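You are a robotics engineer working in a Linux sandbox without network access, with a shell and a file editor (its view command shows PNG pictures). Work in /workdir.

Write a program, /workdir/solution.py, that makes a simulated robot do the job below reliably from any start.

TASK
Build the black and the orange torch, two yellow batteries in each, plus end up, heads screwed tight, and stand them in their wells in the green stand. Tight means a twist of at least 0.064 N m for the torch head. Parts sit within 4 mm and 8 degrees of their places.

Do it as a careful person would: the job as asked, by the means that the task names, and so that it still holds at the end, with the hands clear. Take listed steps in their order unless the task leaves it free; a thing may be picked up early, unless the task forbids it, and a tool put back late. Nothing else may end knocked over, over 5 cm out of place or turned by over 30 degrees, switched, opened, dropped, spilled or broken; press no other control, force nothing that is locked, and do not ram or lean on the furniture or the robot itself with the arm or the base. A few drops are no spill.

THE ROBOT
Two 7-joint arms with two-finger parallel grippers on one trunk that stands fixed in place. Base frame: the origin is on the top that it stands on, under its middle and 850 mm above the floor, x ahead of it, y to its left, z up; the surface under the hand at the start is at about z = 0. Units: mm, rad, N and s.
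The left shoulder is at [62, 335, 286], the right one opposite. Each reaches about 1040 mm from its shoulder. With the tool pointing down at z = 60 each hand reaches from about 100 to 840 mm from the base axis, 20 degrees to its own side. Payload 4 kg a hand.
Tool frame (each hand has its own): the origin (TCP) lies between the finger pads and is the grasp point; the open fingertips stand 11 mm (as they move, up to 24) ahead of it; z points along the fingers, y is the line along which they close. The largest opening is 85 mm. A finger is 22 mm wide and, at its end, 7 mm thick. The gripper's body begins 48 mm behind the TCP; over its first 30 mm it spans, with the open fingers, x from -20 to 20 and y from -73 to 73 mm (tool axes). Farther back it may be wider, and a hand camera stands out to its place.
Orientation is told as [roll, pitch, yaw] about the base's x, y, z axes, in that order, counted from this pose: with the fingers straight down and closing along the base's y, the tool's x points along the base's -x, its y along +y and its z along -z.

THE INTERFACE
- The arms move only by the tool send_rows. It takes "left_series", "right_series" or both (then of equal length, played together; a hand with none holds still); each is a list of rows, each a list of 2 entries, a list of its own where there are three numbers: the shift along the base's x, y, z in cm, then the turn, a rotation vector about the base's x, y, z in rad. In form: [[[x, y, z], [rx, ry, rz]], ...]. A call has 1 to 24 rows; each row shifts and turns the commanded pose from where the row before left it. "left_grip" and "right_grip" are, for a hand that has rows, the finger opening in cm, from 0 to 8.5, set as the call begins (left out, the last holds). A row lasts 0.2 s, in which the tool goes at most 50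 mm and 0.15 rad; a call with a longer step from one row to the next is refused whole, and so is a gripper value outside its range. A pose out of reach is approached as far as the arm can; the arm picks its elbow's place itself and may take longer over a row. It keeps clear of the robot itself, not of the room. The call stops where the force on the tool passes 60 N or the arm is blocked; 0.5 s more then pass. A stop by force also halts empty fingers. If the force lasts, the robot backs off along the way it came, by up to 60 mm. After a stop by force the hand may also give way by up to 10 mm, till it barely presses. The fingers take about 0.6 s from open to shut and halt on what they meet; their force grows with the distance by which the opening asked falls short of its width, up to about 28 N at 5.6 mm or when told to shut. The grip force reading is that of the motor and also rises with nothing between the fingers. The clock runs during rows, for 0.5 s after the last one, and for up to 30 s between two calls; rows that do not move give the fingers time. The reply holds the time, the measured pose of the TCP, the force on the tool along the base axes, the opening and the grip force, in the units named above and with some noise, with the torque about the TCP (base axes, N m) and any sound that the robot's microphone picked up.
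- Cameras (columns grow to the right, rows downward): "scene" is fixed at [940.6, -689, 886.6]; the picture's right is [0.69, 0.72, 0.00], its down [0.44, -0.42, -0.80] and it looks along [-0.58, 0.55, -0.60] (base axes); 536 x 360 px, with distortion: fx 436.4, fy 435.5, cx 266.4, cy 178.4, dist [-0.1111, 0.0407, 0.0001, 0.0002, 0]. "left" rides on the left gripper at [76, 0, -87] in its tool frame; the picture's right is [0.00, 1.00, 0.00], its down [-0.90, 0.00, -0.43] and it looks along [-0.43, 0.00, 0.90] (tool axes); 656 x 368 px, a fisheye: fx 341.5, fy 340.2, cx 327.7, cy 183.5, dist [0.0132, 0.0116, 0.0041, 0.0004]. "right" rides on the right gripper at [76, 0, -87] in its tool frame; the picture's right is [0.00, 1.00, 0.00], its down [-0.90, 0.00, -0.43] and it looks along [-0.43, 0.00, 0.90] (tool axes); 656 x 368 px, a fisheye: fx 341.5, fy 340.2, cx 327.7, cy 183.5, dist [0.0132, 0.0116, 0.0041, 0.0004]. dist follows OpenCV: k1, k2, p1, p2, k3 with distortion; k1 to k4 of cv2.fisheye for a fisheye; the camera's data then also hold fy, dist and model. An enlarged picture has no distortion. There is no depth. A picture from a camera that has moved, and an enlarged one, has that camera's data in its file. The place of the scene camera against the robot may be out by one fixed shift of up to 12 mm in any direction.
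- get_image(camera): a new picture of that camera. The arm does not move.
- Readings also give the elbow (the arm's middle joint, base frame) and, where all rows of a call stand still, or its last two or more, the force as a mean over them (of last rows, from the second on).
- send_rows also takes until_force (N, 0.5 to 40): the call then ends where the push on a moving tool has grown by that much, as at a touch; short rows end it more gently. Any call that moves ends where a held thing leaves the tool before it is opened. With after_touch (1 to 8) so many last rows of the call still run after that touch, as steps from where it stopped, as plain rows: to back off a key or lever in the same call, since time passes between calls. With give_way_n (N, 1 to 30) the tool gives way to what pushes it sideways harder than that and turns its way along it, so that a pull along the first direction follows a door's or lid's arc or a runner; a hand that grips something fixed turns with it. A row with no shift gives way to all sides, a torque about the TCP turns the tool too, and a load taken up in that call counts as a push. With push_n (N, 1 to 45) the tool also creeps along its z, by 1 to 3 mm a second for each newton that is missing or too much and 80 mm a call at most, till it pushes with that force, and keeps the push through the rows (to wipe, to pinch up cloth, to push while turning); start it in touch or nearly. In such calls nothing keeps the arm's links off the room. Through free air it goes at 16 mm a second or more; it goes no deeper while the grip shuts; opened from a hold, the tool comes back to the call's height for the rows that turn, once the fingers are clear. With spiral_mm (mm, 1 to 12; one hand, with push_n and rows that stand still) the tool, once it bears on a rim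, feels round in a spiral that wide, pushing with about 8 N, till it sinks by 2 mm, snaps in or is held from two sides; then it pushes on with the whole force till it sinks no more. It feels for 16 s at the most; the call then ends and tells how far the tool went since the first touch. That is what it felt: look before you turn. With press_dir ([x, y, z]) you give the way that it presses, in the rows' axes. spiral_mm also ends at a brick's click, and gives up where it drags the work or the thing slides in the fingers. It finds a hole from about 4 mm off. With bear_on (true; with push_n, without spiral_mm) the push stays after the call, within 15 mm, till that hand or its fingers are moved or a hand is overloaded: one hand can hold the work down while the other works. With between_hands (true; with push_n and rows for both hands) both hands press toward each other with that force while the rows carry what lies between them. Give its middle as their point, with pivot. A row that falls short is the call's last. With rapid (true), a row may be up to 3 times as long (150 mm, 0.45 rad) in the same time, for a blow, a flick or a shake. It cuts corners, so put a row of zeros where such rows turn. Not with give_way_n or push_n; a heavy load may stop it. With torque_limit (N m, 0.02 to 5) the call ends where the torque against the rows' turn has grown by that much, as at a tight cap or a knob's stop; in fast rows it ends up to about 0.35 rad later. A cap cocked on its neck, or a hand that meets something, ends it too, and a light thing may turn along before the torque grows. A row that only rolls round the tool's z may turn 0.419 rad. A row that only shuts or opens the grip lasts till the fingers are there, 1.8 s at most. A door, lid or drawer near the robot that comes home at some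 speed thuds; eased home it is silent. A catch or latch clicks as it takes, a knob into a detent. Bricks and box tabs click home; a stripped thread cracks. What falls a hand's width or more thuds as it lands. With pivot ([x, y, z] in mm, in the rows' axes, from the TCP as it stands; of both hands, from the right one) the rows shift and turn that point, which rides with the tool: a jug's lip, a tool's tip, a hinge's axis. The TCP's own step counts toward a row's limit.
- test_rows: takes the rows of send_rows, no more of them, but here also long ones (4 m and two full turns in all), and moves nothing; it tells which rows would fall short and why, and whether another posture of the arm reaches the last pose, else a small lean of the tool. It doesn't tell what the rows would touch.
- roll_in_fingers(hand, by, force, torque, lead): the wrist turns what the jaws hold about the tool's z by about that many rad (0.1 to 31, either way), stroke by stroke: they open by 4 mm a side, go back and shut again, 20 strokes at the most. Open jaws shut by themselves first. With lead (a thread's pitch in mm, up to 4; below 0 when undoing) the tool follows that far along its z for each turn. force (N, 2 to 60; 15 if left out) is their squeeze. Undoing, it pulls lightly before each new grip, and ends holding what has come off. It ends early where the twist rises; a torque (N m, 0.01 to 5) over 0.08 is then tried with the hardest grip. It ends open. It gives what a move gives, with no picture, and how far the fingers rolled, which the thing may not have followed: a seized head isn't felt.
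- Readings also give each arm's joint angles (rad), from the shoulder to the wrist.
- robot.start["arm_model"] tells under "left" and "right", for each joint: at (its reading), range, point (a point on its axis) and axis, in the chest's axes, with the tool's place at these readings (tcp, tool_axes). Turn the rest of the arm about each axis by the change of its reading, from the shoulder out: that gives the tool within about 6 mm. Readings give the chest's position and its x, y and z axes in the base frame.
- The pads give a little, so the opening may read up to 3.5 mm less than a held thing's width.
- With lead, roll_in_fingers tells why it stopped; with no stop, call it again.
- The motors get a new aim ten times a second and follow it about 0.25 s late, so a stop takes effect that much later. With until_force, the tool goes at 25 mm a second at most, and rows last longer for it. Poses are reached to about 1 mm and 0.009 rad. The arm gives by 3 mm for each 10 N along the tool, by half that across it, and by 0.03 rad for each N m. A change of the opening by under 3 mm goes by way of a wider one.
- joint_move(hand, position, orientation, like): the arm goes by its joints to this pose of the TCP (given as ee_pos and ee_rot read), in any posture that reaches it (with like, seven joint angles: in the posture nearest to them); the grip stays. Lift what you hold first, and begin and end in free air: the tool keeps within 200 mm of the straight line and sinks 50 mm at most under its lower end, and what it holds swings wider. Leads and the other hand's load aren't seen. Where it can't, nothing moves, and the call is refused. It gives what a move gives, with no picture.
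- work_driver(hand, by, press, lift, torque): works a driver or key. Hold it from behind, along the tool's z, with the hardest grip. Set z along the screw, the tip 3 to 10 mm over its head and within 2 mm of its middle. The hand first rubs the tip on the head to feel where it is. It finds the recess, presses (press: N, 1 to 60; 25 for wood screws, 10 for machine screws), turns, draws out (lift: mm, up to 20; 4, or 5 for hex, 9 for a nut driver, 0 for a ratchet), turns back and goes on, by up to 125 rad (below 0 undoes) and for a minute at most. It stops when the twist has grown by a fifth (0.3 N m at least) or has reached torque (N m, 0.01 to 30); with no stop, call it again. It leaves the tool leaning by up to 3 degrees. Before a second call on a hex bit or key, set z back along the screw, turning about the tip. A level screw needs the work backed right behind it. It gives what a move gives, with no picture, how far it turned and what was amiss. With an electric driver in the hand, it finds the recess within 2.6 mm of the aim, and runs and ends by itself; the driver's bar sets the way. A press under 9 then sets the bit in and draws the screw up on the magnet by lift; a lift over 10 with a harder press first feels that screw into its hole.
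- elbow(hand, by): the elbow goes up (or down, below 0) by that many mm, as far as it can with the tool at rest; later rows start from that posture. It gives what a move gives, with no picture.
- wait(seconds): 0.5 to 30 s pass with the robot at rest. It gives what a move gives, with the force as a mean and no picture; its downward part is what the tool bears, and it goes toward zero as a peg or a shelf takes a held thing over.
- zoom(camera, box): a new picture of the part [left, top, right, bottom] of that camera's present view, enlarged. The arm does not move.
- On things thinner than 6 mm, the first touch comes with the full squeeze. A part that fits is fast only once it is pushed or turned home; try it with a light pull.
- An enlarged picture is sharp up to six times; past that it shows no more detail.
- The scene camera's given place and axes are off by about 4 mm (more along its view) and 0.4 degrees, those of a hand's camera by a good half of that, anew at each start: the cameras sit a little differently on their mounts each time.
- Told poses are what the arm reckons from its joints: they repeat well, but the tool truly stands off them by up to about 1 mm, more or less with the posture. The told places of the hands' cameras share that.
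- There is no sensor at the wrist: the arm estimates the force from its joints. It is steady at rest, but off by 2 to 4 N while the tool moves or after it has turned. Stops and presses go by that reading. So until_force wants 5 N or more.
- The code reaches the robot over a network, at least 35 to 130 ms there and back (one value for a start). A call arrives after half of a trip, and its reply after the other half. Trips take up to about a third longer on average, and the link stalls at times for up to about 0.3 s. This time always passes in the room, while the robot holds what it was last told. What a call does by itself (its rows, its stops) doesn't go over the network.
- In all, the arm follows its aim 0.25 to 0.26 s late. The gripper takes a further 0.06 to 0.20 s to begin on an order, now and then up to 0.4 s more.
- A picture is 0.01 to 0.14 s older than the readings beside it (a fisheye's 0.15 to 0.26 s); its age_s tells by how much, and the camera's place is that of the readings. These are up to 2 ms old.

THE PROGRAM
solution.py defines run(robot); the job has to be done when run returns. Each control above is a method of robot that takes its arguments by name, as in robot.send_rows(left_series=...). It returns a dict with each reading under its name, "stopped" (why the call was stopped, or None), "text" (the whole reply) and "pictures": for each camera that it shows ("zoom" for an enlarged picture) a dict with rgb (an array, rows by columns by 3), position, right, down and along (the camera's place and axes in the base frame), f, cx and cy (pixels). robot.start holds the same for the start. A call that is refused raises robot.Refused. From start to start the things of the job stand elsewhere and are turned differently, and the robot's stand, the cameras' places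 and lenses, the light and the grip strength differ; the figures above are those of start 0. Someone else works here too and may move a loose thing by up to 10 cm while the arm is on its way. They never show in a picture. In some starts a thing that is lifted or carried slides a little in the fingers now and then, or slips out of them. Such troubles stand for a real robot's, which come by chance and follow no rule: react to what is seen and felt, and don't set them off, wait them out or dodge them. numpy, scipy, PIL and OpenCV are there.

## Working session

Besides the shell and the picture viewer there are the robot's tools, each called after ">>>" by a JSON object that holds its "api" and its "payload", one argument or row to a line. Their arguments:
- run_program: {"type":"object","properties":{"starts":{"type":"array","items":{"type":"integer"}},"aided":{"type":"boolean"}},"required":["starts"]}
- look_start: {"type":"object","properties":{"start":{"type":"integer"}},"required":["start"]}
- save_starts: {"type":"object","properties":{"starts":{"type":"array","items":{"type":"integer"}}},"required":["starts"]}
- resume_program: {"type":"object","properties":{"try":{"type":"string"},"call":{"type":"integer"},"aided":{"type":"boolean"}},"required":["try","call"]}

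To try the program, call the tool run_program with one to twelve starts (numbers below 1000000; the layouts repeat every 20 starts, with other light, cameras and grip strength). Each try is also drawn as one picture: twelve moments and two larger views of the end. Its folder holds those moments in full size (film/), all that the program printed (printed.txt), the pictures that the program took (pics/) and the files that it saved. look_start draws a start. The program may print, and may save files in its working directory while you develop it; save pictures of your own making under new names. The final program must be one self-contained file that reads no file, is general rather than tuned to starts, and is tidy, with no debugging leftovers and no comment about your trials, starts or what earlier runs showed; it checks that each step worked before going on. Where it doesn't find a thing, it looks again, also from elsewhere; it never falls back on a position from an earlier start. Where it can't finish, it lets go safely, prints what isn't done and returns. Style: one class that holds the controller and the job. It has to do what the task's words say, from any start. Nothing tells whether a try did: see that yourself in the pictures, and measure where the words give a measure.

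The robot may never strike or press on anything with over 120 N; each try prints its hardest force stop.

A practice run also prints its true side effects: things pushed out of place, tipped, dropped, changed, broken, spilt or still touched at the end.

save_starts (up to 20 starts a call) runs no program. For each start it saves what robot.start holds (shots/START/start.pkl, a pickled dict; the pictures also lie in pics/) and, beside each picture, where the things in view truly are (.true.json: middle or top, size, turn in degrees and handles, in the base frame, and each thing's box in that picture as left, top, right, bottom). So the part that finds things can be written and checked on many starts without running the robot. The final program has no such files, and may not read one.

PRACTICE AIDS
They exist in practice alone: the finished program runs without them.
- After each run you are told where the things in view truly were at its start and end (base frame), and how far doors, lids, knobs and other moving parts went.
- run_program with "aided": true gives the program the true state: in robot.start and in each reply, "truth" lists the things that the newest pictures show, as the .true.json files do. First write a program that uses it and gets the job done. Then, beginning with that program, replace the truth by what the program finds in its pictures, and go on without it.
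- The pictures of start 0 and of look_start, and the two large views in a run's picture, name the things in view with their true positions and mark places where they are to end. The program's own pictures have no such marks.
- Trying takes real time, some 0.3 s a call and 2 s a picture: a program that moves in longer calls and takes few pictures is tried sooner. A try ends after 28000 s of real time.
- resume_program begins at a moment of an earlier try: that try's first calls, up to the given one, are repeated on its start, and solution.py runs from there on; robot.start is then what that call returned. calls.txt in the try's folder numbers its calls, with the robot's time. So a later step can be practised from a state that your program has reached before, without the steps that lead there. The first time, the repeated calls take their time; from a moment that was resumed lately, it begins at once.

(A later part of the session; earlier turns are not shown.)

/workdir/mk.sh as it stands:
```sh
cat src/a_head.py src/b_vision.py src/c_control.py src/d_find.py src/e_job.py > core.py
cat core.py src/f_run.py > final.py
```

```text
truly, parts that move: black torch switch slides from 0 (shut) to 7 (open) mm: -0 at the start, -0 to -0 on the way, -0 at the end; sprung fixture plate slides from 0 (shut) to 4 (open) mm: -0 at the start, -0 to 0.4 on the way, -0 at the end; orange torch switch slides from 0 (shut) to 7 (open) mm: 0 at the start, 0 to 0 on the way, -0 at the end; limit switch roller lever turns from 0 (shut) to 9 (open) degrees: -0 at the start, -0 to 0.5 on the way, -0 at the end; blue torch switch slides from 0 (shut) to 7 (open) mm: 0 at the start, 0 to 0 on the way, 0 at the end; red torch switch slides from 0 (shut) to 7 (open) mm: 0 at the start, 0 to 0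 on the way, 0 at the end; tester contact slider slides from 0 (shut) to 30 (open) mm: 30 at the start, 30 to 30 on the way, 30 at the end; battery test button slides from 0 (shut) to 3 (open) mm: -0 at the start, -0 to -0 on the way, -0 at the end
#99 the left hand missed the yellow battery
#101 the yellow battery is not where it was
#332 Both torches are built and stand in their wells.

start 123: the program ran to its end; ended at 512 s after 305 calls; force stops 0; side effects: none; picture: runs/026_start123/film.png
truly, at the start (base frame, mm): torch barrel middle [338.0, 270.0, 162.0], turned -81.0 degrees; long life battery middle [119.0, -51.0, 25.0], turned 20.0 degrees; long life battery middle [215.0, 48.0, 25.0], turned 21.0 degrees; torch barrel middle [299.0, -130.0, 61.0], turned -44.0 degrees; long life battery middle [213.0, 200.0, 25.0], turned 135.0 degrees; long life battery middle [28.0, -136.0, 25.0], turned 139.0 degrees; torch head middle [323.0, 177.0, 51.0], turned -90.0 degrees; torch head middle [259.0, -57.0, 15.0], turned -81.0 degrees; inspection lamp switch middle [475.0, -98.0, 441.0], turned to -18.0 degrees (shut -18.0, open 18.0); black torch switch middle [320.0, 265.0, 181.0], slid to -0.0 (shut 0.0, open 7.0); optical fibre middle [372.0, 274.0, 97.0]; optical fibre middle [309.0, 309.0, 106.0]; optical fibre middle [439.0, -48.0, 56.0]; optical fibre middle [350.0, 48.0, 60.0]; sprung fixture plate middle [324.0, 245.0, 57.0], slid to -0.0 (shut 0.0, open 4.0); torch head middle [500.0, -308.0, 135.0], turned -82.0 degrees
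truly, at the end (base frame, mm): torch barrel middle [395.0, -184.0, 67.0], turned -107.0 degrees; long life battery middle [394.0, -267.0, 47.0], turned 30.0 degrees; long life battery middle [396.0, -185.0, 97.0], turned 41.0 degrees; torch barrel middle [394.0, -266.0, 67.0], turned -134.0 degrees; long life battery middle [396.0, -185.0, 47.0], turned 132.0 degrees; long life battery middle [394.0, -267.0, 97.0], turned 160.0 degrees; torch head middle [396.0, -184.0, 133.0], turned -145.0 degrees; torch head middle [394.0, -266.0, 133.0], turned -86.0 degrees; tester contact slider middle [230.0, -477.0, 40.0], slid to 30.0 (shut 0.0, open 30.0); battery test button middle [192.0, -470.0, 26.0], slid to -0.0 (shut 0.0, open 3.0); torch head middle [500.0, -438.0, 135.0], turned -87.0 degrees; blackened torch bulb middle [365.0, -450.0, 19.0], turned -90.0 degrees; acrylic post middle [95.0, 566.0, 39.0], turned -90.0 degrees; acrylic post middle [95.0, 614.0, 39.0], turned -90.0 degrees; green torch switch middle [481.0, -439.0, 87.0], slid to 0.0 (shut 0.0, open 7.0); battery tester middle [217.0, -435.0, 24.0], turned -90.0 degrees
truly, parts that move: inspection lamp switch turns from -18 (shut) to 18 (open) degrees: -18 at the start, -18 to -18 on the way, -18 at the end; black torch switch slides from 0 (shut) to 7 (open) mm: -0 at the start, -0 to -0 on the way, -0 at the end; sprung fixture plate slides from 0 (shut) to 4 (open) mm: -0 at the start, -0 to 0.1 on the way, -0 at the end; limit switch roller lever turns from 0 (shut) to 9 (open) degrees: -0 at the start, -0 to -0 on the way, -0 at the end; orange torch switch slides from 0 (shut) to 7 (open) mm: 0 at the start, 0 to 0 on the way, 0 at the end; blue torch switch slides from 0 (shut) to 7 (open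) mm: 0 at the start, 0 to 0 on the way, 0 at the end; red torch switch slides from 0 (shut) to 7 (open) mm: 0 at the start, 0 to 0 on the way, 0 at the end; tester contact slider slides from 0 (shut) to 30 (open) mm: 30 at the start, 30 to 30 on the way, 30 at the end
#300 Both torches are built and stand in their wells.

start 124: the program ran to its end; ended at 590 s after 358 calls; force stops 0; side effects: none; picture: runs/026_start124/film.png
truly, at the start (base frame, mm): torch barrel middle [388.0, 220.0, 162.0], turned -81.0 degrees; long life battery middle [276.0, 70.0, 25.0], turned -44.0 degrees; long life battery middle [247.0, -125.0, 25.0], turned 55.0 degrees; torch barrel middle [165.0, -126.0, 61.0], turned 114.0 degrees; long life battery middle [284.0, -70.0, 25.0], turned 7.0 degrees; long life battery middle [430.0, -152.0, 25.0], turned -62.0 degrees; torch head middle [373.0, 127.0, 51.0], turned -90.0 degrees; torch head middle [260.0, -195.0, 15.0], turned -99.0 degrees; inspection lamp switch middle [525.0, -148.0, 441.0], turned to -18.0 degrees (shut -18.0, open 18.0); black torch switch middle [370.0, 215.0, 181.0], slid to -0.0 (shut 0.0, open 7.0); optical fibre middle [422.0, 224.0, 97.0]; optical fibre middle [359.0, 259.0, 106.0]; sprung fixture plate middle [374.0, 195.0, 57.0], slid to -0.0 (shut 0.0, open 4.0); limit switch roller lever middle [343.0, 65.0, 26.0], turned to -0.0 degrees (shut 0.0, open 9.0); orange torch switch middle [183.0, -119.0, 79.0], slid to 0.0 (shut 0.0, open 7.0); torch head middle [550.0, -358.0, 135.0], turned -82.0 degrees
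truly, at the end (base frame, mm): torch barrel middle [444.0, -234.0, 67.0], turned -150.0 degrees; long life battery middle [444.0, -235.0, 47.0], turned -111.0 degrees; long life battery middle [446.0, -318.0, 97.0], turned 60.0 degrees; torch barrel middle [446.0, -317.0, 67.0], turned -121.0 degrees; long life battery middle [444.0, -235.0, 97.0], turned -35.0 degrees; long life battery middle [446.0, -318.0, 47.0], turned -62.0 degrees; torch head middle [444.0, -234.0, 133.0], turned 170.0 degrees; torch head middle [446.0, -317.0, 133.0], turned 133.0 degrees; tester contact slider middle [280.0, -527.0, 40.0], slid to 30.0 (shut 0.0, open 30.0); battery test button middle [242.0, -520.0, 26.0], slid to -0.0 (shut 0.0, open 3.0); acrylic post middle [145.0, 564.0, 39.0], turned -90.0 degrees; acrylic post middle [145.0, 516.0, 39.0], turned -90.0 degrees; battery tester middle [267.0, -485.0, 24.0], turned -90.0 degrees; blackened torch bulb middle [415.0, -500.0, 19.0], turned -90.0 degrees; post holder middle [145.0, 540.0, 10.0], turned -90.0 degrees; torch head middle [550.0, -488.0, 135.0], turned -87.0 degrees
truly, parts that move: inspection lamp switch turns from -18 (shut) to 18 (open) degrees: -18 at the start, -18 to -18 on the way, -18 at the end; black torch switch slides from 0 (shut) to 7 (open) mm: -0 at the start, -0 to -0 on the way, -0 at the end; sprung fixture plate slides from 0 (shut) to 4 (open) mm: -0 at the start, -0 to -0 on the way, -0 at the end; limit switch roller lever turns from 0 (shut) to 9 (open) degrees: -0 at the start, -0 to -0 on the way, -0 at the end; orange torch switch slides from 0 (shut) to 7 (open) mm: 0 at the start, 0 to 0 on the way, -0 at the end; red torch switch slides from 0 (shut) to 7 (open) mm: 0 at the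 start, 0 to 0 on the way, 0 at the end; tester contact slider slides from 0 (shut) to 30 (open) mm: 30 at the start, 30 to 30 on the way, 30 at the end; battery test button slides from 0 (shut) to 3 (open) mm: -0 at the start, -0 to -0 on the way, -0 at the end
#199 the orange barrel slipped from the right hand
#356 Both torches are built and stand in their wells.

start 125: the program ran to its end; ended at 573 s after 323 calls; force stops 0; side effects: none; picture: runs/026_start125/film.png
truly, at the start (base frame, mm): torch barrel middle [338.0, 271.0, 162.0], turned -81.0 degrees; long life battery middle [172.0, -122.0, 25.0], turned -176.0 degrees; long life battery middle [244.0, -77.0, 25.0], turned 82.0 degrees; torch barrel middle [83.0, -67.0, 61.0], turned 130.0 degrees; long life battery middle [227.0, 125.0, 25.0], turned -79.0 degrees; long life battery middle [52.0, -186.0, 25.0], turned -12.0 degrees; torch head middle [323.0, 177.0, 51.0], turned -90.0 degrees; torch head middle [192.0, -17.0, 15.0], turned -39.0 degrees; inspection lamp switch middle [475.0, -98.0, 441.0], turned to -18.0 degrees (shut -18.0, open 18.0); black torch switch middle [320.0, 265.0, 181.0], slid to -0.0 (shut 0.0, open 7.0); optical fibre middle [308.0, 309.0, 106.0]; optical fibre middle [372.0, 274.0, 97.0]; sprung fixture plate middle [324.0, 245.0, 57.0], slid to -0.0 (shut 0.0, open 4.0); torch head middle [500.0, -308.0, 135.0], turned -82.0 degrees; optical fibre middle [350.0, 48.0, 60.0]; blue torch switch middle [481.0, -310.0, 87.0], slid to 0.0 (shut 0.0, open 7.0)
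truly, at the end (base frame, mm): torch barrel middle [396.0, -183.0, 67.0], turned -90.0 degrees; long life battery middle [394.0, -268.0, 47.0], turned -176.0 degrees; long life battery middle [396.0, -184.0, 97.0], turned 118.0 degrees; torch barrel middle [394.0, -267.0, 67.0], turned -136.0 degrees; long life battery middle [396.0, -184.0, 47.0], turned -82.0 degrees; long life battery middle [395.0, -268.0, 97.0], turned -13.0 degrees; torch head middle [396.0, -183.0, 133.0], turned -127.0 degrees; torch head middle [395.0, -267.0, 133.0], turned -63.0 degrees; tester contact slider middle [230.0, -477.0, 40.0], slid to 30.0 (shut 0.0, open 30.0); battery test button middle [192.0, -470.0, 26.0], slid to -0.0 (shut 0.0, open 3.0); torch head middle [500.0, -438.0, 135.0], turned -87.0 degrees; blackened torch bulb middle [365.0, -450.0, 19.0], turned -90.0 degrees; acrylic post middle [95.0, 566.0, 39.0], turned -90.0 degrees; acrylic post middle [95.0, 614.0, 39.0], turned -90.0 degrees; green torch switch middle [481.0, -439.0, 87.0], slid to 0.0 (shut 0.0, open 7.0); battery tester middle [218.0, -435.0, 24.0], turned -90.0 degrees
truly, parts that move: inspection lamp switch turns from -18 (shut) to 18 (open) degrees: -18 at the start, -18 to -18 on the way, -18 at the end; black torch switch slides from 0 (shut) to 7 (open) mm: -0 at the start, -0 to -0 on the way, -0 at the end; sprung fixture plate slides from 0 (shut) to 4 (open) mm: -0 at the start, -0 to 0.5 on the way, -0 at the end; blue torch switch slides from 0 (shut) to 7 (open) mm: 0 at the start, 0 to 0 on the way, 0 at the end; orange torch switch slides from 0 (shut) to 7 (open) mm: 0 at the start, 0 to 0 on the way, -0 at the end; red torch switch slides from 0 (shut) to 7 (open) mm: 0 at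 the start, 0 to 0 on the way, 0 at the end; tester contact slider slides from 0 (shut) to 30 (open) mm: 30 at the start, 30 to 30 on the way, 30 at the end; battery test button slides from 0 (shut) to 3 (open) mm: -0 at the start, -0 to -0 on the way, -0 at the end
#319 Both torches are built and stand in their wells.

start 126: the program ran to its end; ended at 583 s after 316 calls; force stops 0; side effects: none; picture: runs/026_start126/film.png
truly, at the start (base frame, mm): torch barrel middle [338.0, 270.0, 162.0], turned -81.0 degrees; long life battery middle [57.0, -163.0, 25.0], turned 114.0 degrees; long life battery middle [302.0, -149.0, 25.0], turned 4.0 degrees; torch barrel middle [110.0, 34.0, 61.0], turned 146.0 degrees; long life battery middle [266.0, -29.0, 25.0], turned -51.0 degrees; long life battery middle [311.0, -96.0, 25.0], turned -18.0 degrees; torch head middle [323.0, 177.0, 51.0], turned -90.0 degrees; torch head middle [238.0, -112.0, 15.0], turned -76.0 degrees; inspection lamp switch middle [475.0, -98.0, 441.0], turned to -18.0 degrees (shut -18.0, open 18.0); black torch switch middle [320.0, 265.0, 181.0], slid to -0.0 (shut 0.0, open 7.0); torch head middle [500.0, -308.0, 135.0], turned -82.0 degrees; optical fibre middle [372.0, 274.0, 97.0]; blue torch switch middle [481.0, -310.0, 87.0], slid to 0.0 (shut 0.0, open 7.0); torch head middle [500.0, -373.0, 135.0], turned -102.0 degrees; optical fibre middle [309.0, 309.0, 106.0]; optical fibre middle [350.0, 48.0, 60.0]
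truly, at the end (base frame, mm): torch barrel middle [394.0, -182.0, 67.0], turned -104.0 degrees; long life battery middle [394.0, -268.0, 97.0], turned 120.0 degrees; long life battery middle [395.0, -268.0, 47.0], turned 14.0 degrees; torch barrel middle [394.0, -267.0, 67.0], turned -134.0 degrees; long life battery middle [395.0, -184.0, 47.0], turned -28.0 degrees; long life battery middle [395.0, -183.0, 97.0], turned -18.0 degrees; torch head middle [395.0, -183.0, 133.0], turned -146.0 degrees; torch head middle [395.0, -267.0, 133.0], turned -82.0 degrees; tester contact slider middle [230.0, -477.0, 40.0], slid to 30.0 (shut 0.0, open 30.0); torch head middle [500.0, -438.0, 135.0], turned -87.0 degrees; battery test button middle [192.0, -470.0, 26.0], slid to -0.0 (shut 0.0, open 3.0); blackened torch bulb middle [365.0, -450.0, 19.0], turned -90.0 degrees; acrylic post middle [95.0, 566.0, 39.0], turned -90.0 degrees; green torch switch middle [481.0, -439.0, 87.0], slid to 0.0 (shut 0.0, open 7.0); acrylic post middle [95.0, 614.0, 39.0], turned -90.0 degrees; battery tester middle [217.0, -435.0, 24.0], turned -90.0 degrees
truly, parts that move: inspection lamp switch turns from -18 (shut) to 18 (open) degrees: -18 at the start, -18 to -18 on the way, -18 at the end; black torch switch slides from 0 (shut) to 7 (open) mm: -0 at the start, -0 to -0 on the way, -0 at the end; blue torch switch slides from 0 (shut) to 7 (open) mm: 0 at the start, 0 to 0 on the way, 0 at the end; sprung fixture plate slides from 0 (shut) to 4 (open) mm: -0 at the start, -0 to 0.5 on the way, -0 at the end; limit switch roller lever turns from 0 (shut) to 9 (open) degrees: -0 at the start, -0 to 0.5 on the way, -0 at the end; orange torch switch slides from 0 (shut) to 7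 (open) mm: 0 at the start, 0 to 0 on the way, -0 at the end; red torch switch slides from 0 (shut) to 7 (open) mm: 0 at the start, 0 to 0 on the way, 0 at the end; tester contact slider slides from 0 (shut) to 30 (open) mm: 30 at the start, 30 to 30 on the way, 30 at the end
#313 Both torches are built and stand in their wells.

start 127: the program ran to its end; ended at 498 s after 303 calls; force stops 0; side effects: none; picture: runs/026_start127/film.png
truly, at the start (base frame, mm): torch barrel middle [388.0, 170.0, 162.0], turned -81.0 degrees; long life battery middle [311.0, -90.0, 25.0], turned 112.0 degrees; long life battery middle [320.0, -242.0, 25.0], turned -50.0 degrees; torch barrel middle [132.0, -226.0, 61.0], turned 130.0 degrees; long life battery middle [145.0, -113.0, 25.0], turned -26.0 degrees; long life battery middle [262.0, 66.0, 25.0], turned 155.0 degrees; torch head middle [373.0, 77.0, 51.0], turned -90.0 degrees; torch head middle [263.0, -176.0, 15.0], turned -89.0 degrees; inspection lamp switch middle [525.0, -198.0, 441.0], turned to -18.0 degrees (shut -18.0, open 18.0); black torch switch middle [370.0, 165.0, 181.0], slid to -0.0 (shut 0.0, open 7.0); torch head middle [550.0, -408.0, 135.0], turned -82.0 degrees; optical fibre middle [422.0, 174.0, 97.0]; alkaline battery middle [347.0, -346.0, 29.0], turned -40.0 degrees; torch head middle [550.0, -473.0, 135.0], turned -102.0 degrees; rechargeable battery middle [295.0, -344.0, 29.0], turned -90.0 degrees; optical fibre middle [359.0, 209.0, 106.0]
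truly, at the end (base frame, mm): torch barrel middle [444.0, -283.0, 67.0], turned -135.0 degrees; long life battery middle [444.0, -285.0, 97.0], turned 84.0 degrees; long life battery middle [444.0, -367.0, 97.0], turned -76.0 degrees; torch barrel middle [444.0, -366.0, 67.0], turned -150.0 degrees; long life battery middle [444.0, -367.0, 47.0], turned -74.0 degrees; long life battery middle [445.0, -285.0, 47.0], turned 98.0 degrees; torch head middle [445.0, -284.0, 133.0], turned 152.0 degrees; torch head middle [444.0, -367.0, 133.0], turned -106.0 degrees; tester contact slider middle [280.0, -577.0, 40.0], slid to 30.0 (shut 0.0, open 30.0); battery test button middle [242.0, -570.0, 26.0], slid to -0.0 (shut 0.0, open 3.0); battery tester middle [267.0, -535.0, 24.0], turned -90.0 degrees; acrylic post middle [145.0, 514.0, 39.0], turned -90.0 degrees; blackened torch bulb middle [415.0, -550.0, 19.0], turned -90.0 degrees; torch head middle [550.0, -538.0, 135.0], turned -87.0 degrees; acrylic post middle [145.0, 466.0, 39.0], turned -90.0 degrees; torch bulb middle [415.0, -510.0, 19.0], turned -90.0 degrees
truly, parts that move: inspection lamp switch turns from -18 (shut) to 18 (open) degrees: -18 at the start, -18 to -18 on the way, -18 at the end; black torch switch slides from 0 (shut) to 7 (open) mm: -0 at the start, -0 to -0 on the way, -0 at the end; orange torch switch slides from 0 (shut) to 7 (open) mm: 0 at the start, 0 to 0 on the way, -0 at the end; sprung fixture plate slides from 0 (shut) to 4 (open) mm: -0 at the start, -0 to 0.3 on the way, -0 at the end; blue torch switch slides from 0 (shut) to 7 (open) mm: 0 at the start, 0 to 0 on the way, 0 at the end; red torch switch slides from 0 (shut) to 7 (open) mm: 0 at the start, 0 to 0 on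 the way, 0 at the end; tester contact slider slides from 0 (shut) to 30 (open) mm: 30 at the start, 30 to 30 on the way, 30 at the end; battery test button slides from 0 (shut) to 3 (open) mm: -0 at the start, -0 to -0 on the way, -0 at the end
#301 Both torches are built and stand in their wells.
```

```bash
cd /workdir && sh mk.sh && cp final.py solution.py && wc -l solution.py && python3 -c "import ast;ast.parse(open('solution.py').read())" && grep -n "open(\|pickle\|imwrite\|savez\|np.load" solution.py | head; grep -n "^class \|^def " solution.py
```

```text
1925 solution.py
104:def norm(v):
108:def unit(v):
113:def dot(a, b):
117:def aside(v, axis):
122:def across(v, axis):
126:def turn(vector):
130:def frame(z, x):
137:def square_to(axis):
142:def around(axis, count):
148:def angle(a, b):
152:def angle_about(axis, a, b):
158:def swing(a, b):
163:def grid(*spans, step):
172:def fingertip(opening):
177:def hand_spheres(opening):
189:def placed(spheres, position, axes):
195:def beyond(*offsets):
200:def beside_boxes(points, boxes):
207:def box_distances(points, boxes):
213:def box_gaps(spheres, boxes):
218:def sphere_gaps(spheres, others):
227:def project(view, points):
243:def pixels_per_mm(view, point):
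247:def inside(view, pixels):
252:def sample(image, pixels):
258:def sample_planes(planes, plane, pixels):
266:def colour_planes(rgb):
274:def colour_map(view, height):
292:def behind(eye, points, spheres):
299:def hidden(view, points):
312:def contour(outline, top, axis, eye):
350:def contour_in(view, outline, top, axis):
360:def match(view, outline, guesses, blur):
381:def edge_points(view, outline, top, axis, reach):
393:def remounted(view, error):
403:class Fit:
416:def fit(views, outline, top, axis, shifts, turns, mount=False, reaches=(1.5, 0.8, 0.5)):
451:def fit_standing(view, outline, top, axis, span, doubt=0.2):
464:def fit_lying(view, outline, top, axis, length, span, sweep):
473:def fit_leaning(view, outline, flat, radius, length):
486:def fit_mount(views, tops, outline, axis):
503:def find_tab(view, barrel):
525:class Part:
624:class Seat:
639:class Grasp:
649:class Trouble(Exception):
653:class Missing(Trouble):
657:class TorchBuilder:
1924:def run(robot):
```

```bash
cd /workdir && sed -n 1,330p solution.py
```

```text
"""Builds the black and the orange torch and stands them in their wells.

Each torch is built in the bench's slotted tube, which keeps the barrel from turning while the head is screwed on.
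All parts are round, and are measured by laying their outlines on the edges in the hand cameras' pictures.
Lengths are in mm, angles in rad, and places in the base frame unless told otherwise.
"""
from dataclasses import dataclass, field, replace

import cv2
import numpy as np
from scipy.optimize import least_squares
from scipy.spatial.transform import Rotation, Slerp

UP = np.array([0.0, 0.0, 1.0])
TOOL_DOWN = np.diag([-1.0, 1.0, -1.0])
HANDS = ('left', 'right')
OTHER = {'left': 'right', 'right': 'left'}
SIDE = {'left': 1.0, 'right': -1.0}
STILL = [[0.0, 0.0, 0.0], [0.0, 0.0, 0.0]]
ROLL_LIMIT = 2.6
TWIST = 0.2                                     # N m, with which the heads are tightened

# Radius and length of the parts, and how far the fingers reach down them.
SIZES = {'battery': (13.0, 50.0), 'barrel': (16.5, 122.0), 'head': (21.3, 30.0), 'torch': (21.3, 142.0)}
FINGER_REACH = 23.0
SWITCH_LEVEL = 67.0                             # from a barrel's foot up to its switch

# Colour planes in which edges are sought.
LIGHT, YELLOW, ORANGE = range(3)

# Outlines, from the middle of the top face. A row is (kind, radius, level, plane, sign). 'side' is the pair of
# flanks, down to a further level; 'end' the silhouette of an end; 'band' a line round the wall; 'ring' a circle on
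# an end face, or as deep in a recess as told, with the radius of its mouth; 'near' a ring's half toward the camera;
# and 'hint' such a half of the tube round the part, which helps to find it but not to measure it. The sign tells
# whether the plane rises or falls outward (for a band: toward the foot); 0 is either.
OUTLINES = {
    'yellow battery': [('ring', 12.55, -1.0, LIGHT, -1), ('side', 12.9, -10.0, YELLOW, -1, -46.0),
                       ('band', 12.7, -8.4, YELLOW, 1), ('band', 12.7, -48.4, YELLOW, -1),
                       ('ring', 12.5, -49.5, LIGHT, 0)],
    'black well': [('ring', 19.4, 0.0, LIGHT, -1), ('ring', 27.0, 0.0, LIGHT, 1)],
    'orange well': [('ring', 19.3, 0.0, ORANGE, 1), ('ring', 27.0, 0.0, ORANGE, -1)],
    'tube': [('ring', 17.35, 0.0, LIGHT, 1), ('end', 20.7, 0.0, LIGHT, -1)],
}
for name, paint, fall, border in (('black', LIGHT, 1, 0), ('orange', ORANGE, -1, -1)):
    OUTLINES[name + ' rim'] = [('ring', 14.05, 0.0, LIGHT, 1), ('end', 16.35, -1.1, paint, fall),
                               ('hint', 17.35, -14.0, LIGHT, 1)]
    OUTLINES[name + ' barrel'] = OUTLINES[name + ' rim'][:2] + [
        ('side', 16.4, -4.0, paint, fall, -118.0), ('end', 16.3, -122.0, paint, fall)]
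    OUTLINES[name + ' lens'] = [('near', 18.7, -0.1, paint, -fall), ('ring', 18.75, -1.2, paint, -fall, 1.0, 18.7),
                                ('end', 21.2, 0.0, paint, border), ('side', 21.6, -8.0, paint, border, -24.0)]
    OUTLINES[name + ' head'] = OUTLINES[name + ' lens'] + [
        ('end', 20.7, -30.0, paint, border), ('ring', 17.0, -30.0, LIGHT, 0),
        ('ring', 12.45, -19.6, LIGHT, 1, 10.4, 16.3), ('ring', 3.0, -25.9, LIGHT, -1, 4.0, 16.3)]
    OUTLINES[name + ' torch'] = OUTLINES[name + ' lens'] + [
        ('side', 16.4, -45.0, paint, fall, -138.0), ('end', 16.3, -142.0, paint, fall)]

# The bench's fixed furniture, from the middle of the green stand, with y from the orange well to the black one.
WELL_SPACING, WELL_TOP, WELL_DEPTH = 84.0, 40.0, 34.0
TUBE_MOUTH, TUBE_AXIS, TUBE_DEPTH = (-54.2, 490.8, 208.4), (0.07, -0.12, 0.99), 108.0
PROUD = 14.0                                    # by so much a barrel stands out of the tube
NEST = (-72.5, 403.0, 36.0)
# Boxes (x, y, half x, half y, turn, rounding, bottom, top) to keep clear of.
FURNITURE = np.array([
    (0, 0, 31, 77, 0, 0, 0, 40),            # green stand
    (-72, 450, 55, 110, 0, 0, 0, 36),       # fixture plate
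    (-115, 471, 16, 38, 0.75, 0, 0, 75),    # its sensor
    (-64, 508, 12, 14, 0, 22, 0, 150),      # tube, with its leads
    (-56, 494, 2, 4, 0, 22, 0, 208),
    (-17, 226, 83, 44, -0.84, 0, 0, 27),    # second fixture
    (-89, 244, 24, 12, -0.87, 0, 0, 41),
    (-24, 252, 7, 7, -0.84, 0, 0, 88),
    (31, 195, 7, 7, -0.84, 0, 0, 88),
    (176, 202, 48, 85, 0, 0, 0, 21),        # bulb fixture
    (178, 196, 36, 52, 0, 0, 0, 58),
    (137, 170, 26, 38, 0, 0, 0, 310),
    (87, 128, 23, 23, 0, 0, 0, 452),        # lamp post
    (87, 128, 31, 30, 0, 0, 0, 250),
    (105, -114, 37, 133, 0, 0, 0, 40),      # rack and its torches
    (105, -147, 0, 65, 0, 24, 0, 151),
    (-150, -44, 81, 58, 0, 0, 0, 15),       # tray and its batteries
    (-150, -47, 67, 44, 0, 0, 0, 55),
    (-35, -194, 22, 86, 0, 0, 0, 40),       # spare bulbs
    (-180, -194, 52, 66, 0, 0, 0, 55),      # battery tester
    (-150, -440, 65, 55, 0, 0, 0, 70),      # meters and supply
    (110, -380, 75, 80, 0, 0, 0, 80),
    (20, 1010, 100, 120, 0, 0, 0, 150),
    (-160, 560, 35, 290, 0, 0, 0, 1),       # cables
    (55, 385, 25, 20, 0, 0, 0, 1),
], float)

# The robot's own mast and arm mounts, as such boxes in the base frame.
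MAST = np.array([(0, 0, 0, 0, 0, 51, 0, 42), (0, 0, 28, 28, 0, 11, 42, 62), (0, 0, 0, 0, 0, 30, 62, 86),
                 (-16, 0, 90, 26, 0, 0, 86, 115), (-5, 0, 25, 20, 0, 0, 86, 250), (-45, 0, 30, 20, 0, 0, 86, 480),
                 (-95, 0, 40, 20, 0, 0, 86, 900)], float)
MOUNTS = np.array([(60, 330, 0, 0, 0, 50, 0, 330), (60, -330, 0, 0, 0, 50, 0, 330)], float)

# Spheres that cover an arm's links: the shares of wrist, elbow and shoulder in the centre, and the radius.
ARM = np.array([(0.85, 0.15, 0, 62), (0.68, 0.32, 0, 62), (0.51, 0.49, 0, 64), (0.34, 0.66, 0, 68), (0.17, 0.83, 0, 72),
                (0, 1, 0, 76), (0, 0.82, 0.18, 74), (0, 0.64, 0.36, 72), (0, 0.46, 0.54, 72)])


# Geometry

def norm(v):
    return np.linalg.norm(v, axis=-1)


def unit(v):
    v = np.asarray(v, float)
    return v / (norm(v)[..., None] + 1e-12)


def dot(a, b):
    return np.sum(a * b, axis=-1)


def aside(v, axis):
    """The part of v that is square to axis."""
    return v - axis * dot(v, axis)[..., None]


def across(v, axis):
    return unit(aside(v, axis))


def turn(vector):
    return Rotation.from_rotvec(vector).as_matrix()


def frame(z, x):
    """The axes (as columns) with this z, and x as near to the given one as may be."""
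    z = unit(z)
    x = across(np.asarray(x, float), z)
    return np.stack(np.broadcast_arrays(x, np.cross(z, x), z), axis=-1)


def square_to(axis):
    """Two unit vectors that are square to axis and to each other; the second is level."""
    return frame(axis, UP if abs(axis[2]) < 0.95 else [1.0, 0.0, 0.0]).T[:2]


def around(axis, count):
    """So many unit vectors, evenly spread round an axis."""
    angles = np.arange(count) * 2 * np.pi / count
    return np.column_stack([np.cos(angles), np.sin(angles)]) @ square_to(axis)


def angle(a, b):
    return np.arccos(np.clip(dot(unit(a), unit(b)), -1, 1))


def angle_about(axis, a, b):
    """The angle by which a must turn about axis to point toward b."""
    a, b = aside(a, axis), aside(b, axis)
    return np.arctan2(dot(np.cross(a, b), axis), dot(a, b))


def swing(a, b):
    """The least rotation that takes direction a to direction b."""
    return turn(unit(np.cross(a, b)) * angle(a, b))


def grid(*spans, step):
    """All shifts on a grid that reaches as far as each of these vectors, both ways."""
    shifts = np.zeros((1, 3))
    for span in spans:
        count = int(norm(span) / step)
        shifts = (shifts[:, None] + np.outer(np.arange(-count, count + 1) * step, unit(span))).reshape(-1, 3)
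    return shifts


def fingertip(opening):
    """How far ahead of the TCP the fingertips stand at this opening."""
    return np.interp(opening, [0, 26, 45, 65, 85], [24.5, 24.0, 22.0, 18.0, 11.0])


def hand_spheres(opening):
    """Spheres (x, y, z, radius), in the tool frame, that cover the hand."""
    half, tip = opening / 2, fingertip(opening)
    finger = [(x, half + 4, tip - 4, 4.5) for x in (-7, 7)]
    finger += [(x, half + 6.5, tip - z, 7) for x in (-5, 5) for z in (13, 24, 35)]
    finger += [(x, half + 17, tip - 52, 12) for x in (-6, 6)]
    finger += [(0, half / 2 + 33, -52, 18), (0, half / 5 + 47, -72, 18), (0, 18, -75, 27)]
    body = [(0, 0, -112, 40), (-38, 0, -90, 21), (-38, 0, -112, 21), (81, 0, -96, 24), (55, 0, -112, 16),
            (60, 24, -155, 30), (60, -24, -155, 30)] + [(0, 0, z, 46) for z in (-155, -195, -235, -275)]
    return np.array(finger + [(x, -y, z, r) for x, y, z, r in finger] + body + [(0, 0, -310, 58)], float)


def placed(spheres, position, axes):
    """Spheres of the tool frame, at tool poses (..., 3) and (..., 3, 3)."""
    centres = position[..., None, :] + spheres[:, :3] @ np.swapaxes(axes, -1, -2)
    return np.concatenate([centres, np.broadcast_to(spheres[:, 3:], centres.shape[:-1] + (1,))], axis=-1)


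def beyond(*offsets):
    """The distance to a box from a point that lies so far beyond it along each of its axes; below 0 inside."""
    return np.sqrt(np.sum(np.maximum(offsets, 0) ** 2, axis=0)) + np.minimum(np.max(offsets, axis=0), 0)


def beside_boxes(points, boxes):
    """How far each point is from each box, seen from above: (..., boxes)."""
    dx, dy = points[..., 0, None] - boxes[:, 0], points[..., 1, None] - boxes[:, 1]
    cos, sin = np.cos(boxes[:, 4]), np.sin(boxes[:, 4])
    return beyond(np.abs(cos * dx + sin * dy) - boxes[:, 2], np.abs(cos * dy - sin * dx) - boxes[:, 3]) - boxes[:, 5]


def box_distances(points, boxes):
    """How far each point is from the nearest of the boxes."""
    levels = points[..., 2, None]
    return beyond(beside_boxes(points, boxes), np.maximum(levels - boxes[:, 7], boxes[:, 6] - levels)).min(axis=-1)


def box_gaps(spheres, boxes):
    """For each set of spheres (..., n, 4) the least gap to the boxes."""
    return (box_distances(spheres, boxes) - spheres[..., 3]).min(axis=-1)


def sphere_gaps(spheres, others):
    """For each set of spheres (..., n, 4) the least gap to the other spheres (m, 4)."""
    a, b = spheres[..., :3], others[:, :3]
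    gaps = np.sqrt(np.maximum(dot(a, a)[..., None] - 2 * a @ b.T + dot(b, b), 0)) - others[:, 3]
    return (gaps.min(axis=-1) - spheres[..., 3]).min(axis=-1)


# Vision. A view is a picture with its camera's lens, place ('eye') and axes.

def project(view, points):
    """The pixels (..., 2) at which a view shows points."""
    x, y, z = np.moveaxis((points - view['eye']) @ view['axes'], -1, 0)
    k = view.get('dist')
    if view.get('model') == 'fisheye':
        r = np.hypot(x, y) + 1e-9
        t = np.minimum(np.arctan2(r, z), 1.5)
        scale = t * (1 + k[0] * t ** 2 + k[1] * t ** 4 + k[2] * t ** 6 + k[3] * t ** 8) / r
    else:
        scale = 1 / np.maximum(z, 1.0)
        if k is not None:
            r2 = np.minimum((x * x + y * y) * scale ** 2, 2.0)
            scale = scale * (1 + k[0] * r2 + k[1] * r2 ** 2)
    return np.stack([view['cx'] + view['f'] * x * scale, view['cy'] + view.get('fy', view['f']) * y * scale], -1)


def pixels_per_mm(view, point):
    return view['f'] / norm(point - view['eye'])


def inside(view, pixels):
    rows, columns = view['rgb'].shape[:2]
    return np.all((pixels >= 2) & (pixels <= [columns - 3, rows - 3]), axis=-1)


def sample(image, pixels):
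    """The image's values at pixels (n, m, 2)."""
    pixels = pixels.astype(np.float32)
    return cv2.remap(image, pixels[..., 0], pixels[..., 1], cv2.INTER_LINEAR, borderMode=cv2.BORDER_REPLICATE)


def sample_planes(planes, plane, pixels):
    """The values at pixels (n, m, 2), each of the n rows in its own colour plane."""
    values = np.empty(pixels.shape[:2], np.float32)
    for index in np.unique(plane):
        values[plane == index] = sample(planes[index], pixels[plane == index])
    return values


def colour_planes(rgb):
    """Brightness, yellowness and orangeness of a picture."""
    red, green, blue = cv2.split(cv2.GaussianBlur(rgb.astype(np.float32), (0, 0), 1.0))
    return [0.5 * np.log((red + green + blue) / 3 + 12),
            (np.minimum(red, green) - blue) / (np.minimum(red, green) + blue + 30),
            (red - green) / (red + green + 30)]


def colour_map(view, height):
    """Where each colour shows on a level over the bench, on a 2 mm grid: the places, and a mask for each colour."""
    x, y = np.meshgrid(np.arange(-150.0, 800, 2), np.arange(-750.0, 800, 2), indexing='ij')
    places = np.dstack([x, y, np.full_like(x, height)])
    pixels = project(view, places)
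    shown = inside(view, pixels)
    if not shown.any():
        return places, dict.fromkeys(('yellow', 'orange', 'green', 'black'), shown)
    rgb = sample(view['rgb'], pixels).astype(np.float32)
    bench = rgb[shown]
    white = np.median(bench[bench.min(axis=1) >= np.percentile(bench.min(axis=1), 70)], axis=0) + 1
    hue, saturation, value = cv2.split(cv2.cvtColor(rgb / white, cv2.COLOR_RGB2HSV))
    vivid = shown & (saturation > 0.4) & (value > 0.15)
    return places, {'yellow': vivid & (hue > 33) & (hue < 58), 'orange': vivid & (hue > 8) & (hue <= 33),
                    'green': shown & (saturation > 0.22) & (value > 0.15) & (hue > 100) & (hue < 175),
                    'black': shown & (value < 0.45) & (saturation < 0.4)}


def behind(eye, points, spheres):
    """Which points are hidden from eye by any of the spheres."""
    sight, centres = (points - eye)[..., None, :], spheres[:, :3] - eye
    nearest = sight * np.clip(dot(sight, centres) / dot(sight, sight), 0, 1)[..., None]
    return np.any(norm(nearest - centres) < spheres[:, 3], axis=-1)


def hidden(view, points):
    """Which points the fingers of the camera's own hand, or the view's 'cover' of spheres, hide."""
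    if 'tcp' not in view:
        return np.zeros(len(points), bool)
    half, tip = view['opening'] / 2, fingertip(view['opening'])
    eye, ends = (view['eye'] - view['tcp']) @ view['tool'], (points - view['tcp']) @ view['tool']
    lengths = np.minimum(np.linspace(50, 160, 40)[:, None], norm(ends - eye))
    x, y, z = np.moveaxis(eye + unit(ends - eye) * lengths[..., None], -1, 0)
    pad = (np.abs(x) < 12.5) & (np.abs(y) > half - 0.7) & (np.abs(y) < half + 15) & (z < tip + 1.5)
    link = (np.abs(x) < 21) & (np.abs(y) > half - 8 * (z < tip - 52)) & (np.abs(y) < 75) & (z < tip - 38)
    return np.any(pad | link, axis=0) | behind(view['eye'], points, view.get('cover', np.zeros((0, 4))))


def contour(outline, top, axis, eye):
    """The points of an outline that face eye: places, tangents, outward directions, planes and signs."""
    toward = across(eye - top + 1e-6, axis)
    sideways = np.cross(axis, toward)
    distance, height = dot(eye - top, toward), dot(eye - top, axis)
    pieces = [(np.zeros((0, 3)),) * 3 + (np.zeros(0, int),) * 2]
    for kind, radius, level, plane, sign, *more in outline:
        flank = np.arccos(radius / max(distance, radius))
        facing = 1 if level > -15 else -1
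        face_shows = facing * (height - level) > 0.25 * distance
        if kind == 'ring' and face_shows:
            first, last = 0.05, 2 * np.pi - 0.05
        elif kind in ('near', 'hint') and face_shows:
            first, last = -1.3, 1.3
        elif kind == 'end' and facing * (height - level) > 0:
            first, last = flank + 0.2, 2 * np.pi - flank - 0.2
        elif kind in ('end', 'band', 'side') and flank > 0.6:
            first, last = 0.15 - flank, flank - 0.15
        else:
```

>>> {"api": "run_program", "payload": {
  "starts": [128,129,130,131,132,133,134,135,136,137,138,139],
  "aided": false
}}

```text
start 128: the program ran to its end; ended at 623 s after 375 calls; force stops 0; side effects: none; picture: runs/027_start128/film.png
truly, at the start (base frame, mm): torch barrel middle [338.0, 270.0, 162.0], turned -81.0 degrees; long life battery middle [474.0, 6.0, 25.0], turned -96.0 degrees; long life battery middle [207.0, 262.0, 25.0], turned 89.0 degrees; torch barrel middle [74.0, -69.0, 61.0], turned 121.0 degrees; long life battery middle [186.0, 198.0, 25.0], turned -39.0 degrees; long life battery middle [150.0, 45.0, 25.0], turned -2.0 degrees; torch head middle [323.0, 177.0, 51.0], turned -90.0 degrees; torch head middle [153.0, -151.0, 15.0], turned -87.0 degrees; optical fibre middle [350.0, 48.0, 60.0]; black torch switch middle [320.0, 265.0, 181.0], slid to -0.0 (shut 0.0, open 7.0); limit switch roller lever middle [293.0, 115.0, 26.0], turned to -0.0 degrees (shut 0.0, open 9.0); optical fibre middle [372.0, 274.0, 97.0]; sprung fixture plate middle [324.0, 245.0, 57.0], slid to -0.0 (shut 0.0, open 4.0); torch bulb middle [565.0, -43.0, 40.0], turned 160.0 degrees; banana plug middle [448.0, 159.0, 6.0], turned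 -62.0 degrees; optical fibre middle [309.0, 309.0, 106.0]
truly, at the end (base frame, mm): torch barrel middle [395.0, -183.0, 67.0], turned -166.0 degrees; long life battery middle [394.0, -268.0, 47.0], turned -131.0 degrees; torch barrel middle [394.0, -266.0, 67.0], turned -136.0 degrees; long life battery middle [394.0, -267.0, 97.0], turned 111.0 degrees; torch head middle [395.0, -184.0, 133.0], turned 140.0 degrees; torch head middle [394.0, -267.0, 133.0], turned -85.0 degrees; tester contact slider middle [230.0, -477.0, 40.0], slid to 30.0 (shut 0.0, open 30.0); torch head middle [500.0, -438.0, 135.0], turned -87.0 degrees; battery test button middle [192.0, -470.0, 26.0], slid to -0.0 (shut 0.0, open 3.0); blackened torch bulb middle [365.0, -450.0, 19.0], turned -90.0 degrees; acrylic post middle [95.0, 566.0, 39.0], turned -90.0 degrees; acrylic post middle [95.0, 614.0, 39.0], turned -90.0 degrees; green torch switch middle [481.0, -439.0, 87.0], slid to 0.0 (shut 0.0, open 7.0); battery tester middle [217.0, -435.0, 24.0], turned -90.0 degrees; optical fibre middle [309.0, 309.0, 106.0]; torch bulb middle [365.0, -410.0, 19.0], turned -90.0 degrees
truly, parts that move: black torch switch slides from 0 (shut) to 7 (open) mm: -0 at the start, -0 to -0 on the way, -0 at the end; limit switch roller lever turns from 0 (shut) to 9 (open) degrees: -0 at the start, -0 to 0.6 on the way, -0 at the end; sprung fixture plate slides from 0 (shut) to 4 (open) mm: -0 at the start, -0 to 0.5 on the way, -0 at the end; orange torch switch slides from 0 (shut) to 7 (open) mm: 0 at the start, 0 to 0 on the way, -0 at the end; blue torch switch slides from 0 (shut) to 7 (open) mm: 0 at the start, 0 to 0 on the way, 0 at the end; red torch switch slides from 0 (shut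) to 7 (open) mm: 0 at the start, 0 to 0 on the way, 0 at the end; tester contact slider slides from 0 (shut) to 30 (open) mm: 30 at the start, 30 to 30 on the way, 30 at the end; battery test button slides from 0 (shut) to 3 (open) mm: -0 at the start, -0 to -0 on the way, -0 at the end
joint_move was refused: it found no way there; nothing moved
the yellow battery slipped from the left hand
the yellow battery does not show in the left hand
the yellow battery does not show in the left hand
Both torches are built and stand in their wells.

start 129: the program ran to its end; ended at 613 s after 355 calls; force stops 0; side effects: none; picture: runs/027_start129/film.png
truly, at the start (base frame, mm): torch barrel middle [338.0, 370.0, 162.0], turned -81.0 degrees; long life battery middle [67.0, 159.0, 25.0], turned -150.0 degrees; long life battery middle [267.0, -40.0, 25.0], turned -173.0 degrees; torch barrel middle [-40.0, 97.0, 61.0], turned 127.0 degrees; long life battery middle [265.0, 47.0, 25.0], turned 135.0 degrees; long life battery middle [213.0, 207.0, 25.0], turned 134.0 degrees; torch head middle [323.0, 277.0, 51.0], turned -90.0 degrees; torch head middle [146.0, -41.0, 15.0], turned -52.0 degrees; black torch switch middle [320.0, 365.0, 181.0], slid to -0.0 (shut 0.0, open 7.0); optical fibre middle [372.0, 374.0, 97.0]; optical fibre middle [309.0, 409.0, 106.0]; torch head middle [500.0, -208.0, 135.0], turned -82.0 degrees; sprung fixture plate middle [324.0, 345.0, 57.0], slid to -0.0 (shut 0.0, open 4.0); blue torch switch middle [481.0, -210.0, 87.0], slid to 0.0 (shut 0.0, open 7.0); optical fibre middle [350.0, 148.0, 60.0]; torch head middle [500.0, -273.0, 135.0], turned -102.0 degrees
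truly, at the end (base frame, mm): torch barrel middle [395.0, -84.0, 67.0], turned 164.0 degrees; long life battery middle [395.0, -168.0, 47.0], turned 32.0 degrees; torch barrel middle [395.0, -167.0, 67.0], turned -135.0 degrees; torch head middle [395.0, -84.0, 133.0], turned 142.0 degrees; torch head middle [395.0, -167.0, 133.0], turned -32.0 degrees; tester contact slider middle [230.0, -377.0, 40.0], slid to 30.0 (shut 0.0, open 30.0); acrylic post middle [95.0, 666.0, 39.0], turned -90.0 degrees; sprung fixture plate middle [324.0, 345.0, 57.0], slid to -0.0 (shut 0.0, open 4.0); acrylic post middle [95.0, 714.0, 39.0], turned -90.0 degrees; battery test button middle [192.0, -370.0, 26.0], slid to -0.0 (shut 0.0, open 3.0); post holder middle [95.0, 690.0, 10.0], turned -90.0 degrees; torch head middle [500.0, -338.0, 135.0], turned -87.0 degrees; green torch switch middle [481.0, -339.0, 87.0], slid to 0.0 (shut 0.0, open 7.0); battery tester middle [217.0, -335.0, 24.0], turned -90.0 degrees; bulb rack middle [365.0, -330.0, 8.0], turned -90.0 degrees; torch middle [499.0, -338.0, 69.0], turned -87.0 degrees
truly, parts that move: black torch switch slides from 0 (shut) to 7 (open) mm: -0 at the start, -0 to -0 on the way, -0 at the end; sprung fixture plate slides from 0 (shut) to 4 (open) mm: -0 at the start, -0 to 0.6 on the way, -0 at the end; blue torch switch slides from 0 (shut) to 7 (open) mm: 0 at the start, 0 to 0 on the way, 0 at the end; red torch switch slides from 0 (shut) to 7 (open) mm: 0 at the start, 0 to 0 on the way, 0 at the end; green torch switch slides from 0 (shut) to 7 (open) mm: 0 at the start, 0 to 0 on the way, 0 at the end; tester contact slider slides from 0 (shut) to 30 (open) mm: 30 at the start, 30 to 30 on the way, 30 at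 the end; battery test button slides from 0 (shut) to 3 (open) mm: -0 at the start, -0 to -0 on the way, -0 at the end; limit switch roller lever turns from 0 (shut) to 9 (open) degrees: -0 at the start, -0 to 0.8 on the way, -0 at the end
the left hand missed the yellow battery
the yellow battery is not where it was
Both torches are built and stand in their wells.

start 130: the program ran to its end; ended at 538 s after 333 calls; force stops 0; side effects: none; picture: runs/027_start130/film.png
truly, at the start (base frame, mm): torch barrel middle [388.0, 320.0, 162.0], turned -81.0 degrees; long life battery middle [45.0, 73.0, 25.0], turned 19.0 degrees; long life battery middle [90.0, -32.0, 25.0], turned 17.0 degrees; torch barrel middle [202.0, 95.0, 61.0], turned 53.0 degrees; long life battery middle [103.0, -84.0, 25.0], turned -177.0 degrees; long life battery middle [363.0, -27.0, 25.0], turned -121.0 degrees; torch head middle [373.0, 227.0, 51.0], turned -90.0 degrees; torch head middle [276.0, -99.0, 15.0], turned -50.0 degrees; black torch switch middle [370.0, 315.0, 181.0], slid to -0.0 (shut 0.0, open 7.0); optical fibre middle [422.0, 324.0, 97.0]; optical fibre middle [359.0, 359.0, 106.0]; torch head middle [550.0, -258.0, 135.0], turned -82.0 degrees; sprung fixture plate middle [374.0, 295.0, 57.0], slid to -0.0 (shut 0.0, open 4.0); blue torch switch middle [531.0, -260.0, 87.0], slid to 0.0 (shut 0.0, open 7.0); torch head middle [550.0, -323.0, 135.0], turned -102.0 degrees; optical fibre middle [400.0, 98.0, 60.0]
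truly, at the end (base frame, mm): torch barrel middle [445.0, -133.0, 67.0], turned -136.0 degrees; long life battery middle [445.0, -135.0, 97.0], turned 157.0 degrees; long life battery middle [446.0, -217.0, 47.0], turned 103.0 degrees; torch barrel middle [445.0, -218.0, 67.0], turned -46.0 degrees; long life battery middle [445.0, -135.0, 47.0], turned -139.0 degrees; torch head middle [445.0, -134.0, 133.0], turned -24.0 degrees; torch head middle [446.0, -217.0, 133.0], turned 30.0 degrees; tester contact slider middle [280.0, -427.0, 40.0], slid to 30.0 (shut 0.0, open 30.0); optical fibre middle [359.0, 359.0, 106.0]; battery test button middle [242.0, -420.0, 26.0], slid to -0.0 (shut 0.0, open 3.0); battery tester middle [267.0, -385.0, 24.0], turned -90.0 degrees; blackened torch bulb middle [415.0, -400.0, 19.0], turned -90.0 degrees; torch head middle [550.0, -388.0, 135.0], turned -87.0 degrees; bulb rack middle [415.0, -380.0, 8.0], turned -90.0 degrees; green torch switch middle [531.0, -389.0, 87.0], slid to 0.0 (shut 0.0, open 7.0); torch bulb middle [415.0, -360.0, 19.0], turned -90.0 degrees
truly, parts that move: black torch switch slides from 0 (shut) to 7 (open) mm: -0 at the start, -0 to -0 on the way, -0 at the end; sprung fixture plate slides from 0 (shut) to 4 (open) mm: -0 at the start, -0 to 0.4 on the way, -0 at the end; blue torch switch slides from 0 (shut) to 7 (open) mm: 0 at the start, 0 to 0 on the way, 0 at the end; orange torch switch slides from 0 (shut) to 7 (open) mm: 0 at the start, 0 to 0 on the way, -0 at the end; limit switch roller lever turns from 0 (shut) to 9 (open) degrees: -0 at the start, -0 to 0.4 on the way, -0 at the end; red torch switch slides from 0 (shut) to 7 (open) mm: 0 at the start, 0 to 0 on the way, 0 at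 the end; tester contact slider slides from 0 (shut) to 30 (open) mm: 30 at the start, 30 to 30 on the way, 30 at the end; green torch switch slides from 0 (shut) to 7 (open) mm: 0 at the start, 0 to 0 on the way, 0 at the end
the left hand met something beside the yellow battery
the yellow battery is not where it was
Both torches are built and stand in their wells.

start 131: the program ran to its end; ended at 885 s after 689 calls; force stops 0; side effects: none; picture: runs/027_start131/film.png
truly, at the start (base frame, mm): torch barrel middle [338.0, 270.0, 162.0], turned -81.0 degrees; long life battery middle [326.0, -116.0, 25.0], turned 35.0 degrees; long life battery middle [83.0, -102.0, 25.0], turned -178.0 degrees; torch barrel middle [205.0, 28.0, 61.0], turned 143.0 degrees; long life battery middle [210.0, 198.0, 25.0], turned -113.0 degrees; long life battery middle [208.0, 114.0, 25.0], turned 5.0 degrees; torch head middle [323.0, 177.0, 51.0], turned -90.0 degrees; torch head middle [214.0, -84.0, 15.0], turned -60.0 degrees; black torch switch middle [320.0, 265.0, 181.0], slid to -0.0 (shut 0.0, open 7.0); optical fibre middle [372.0, 274.0, 97.0]; optical fibre middle [309.0, 309.0, 106.0]; optical fibre middle [350.0, 48.0, 60.0]; sprung fixture plate middle [324.0, 245.0, 57.0], slid to -0.0 (shut 0.0, open 4.0); orange torch switch middle [216.0, 43.0, 79.0], slid to 0.0 (shut 0.0, open 7.0); torch head middle [500.0, -308.0, 135.0], turned -82.0 degrees; torch bulb middle [565.0, -43.0, 40.0], turned 160.0 degrees
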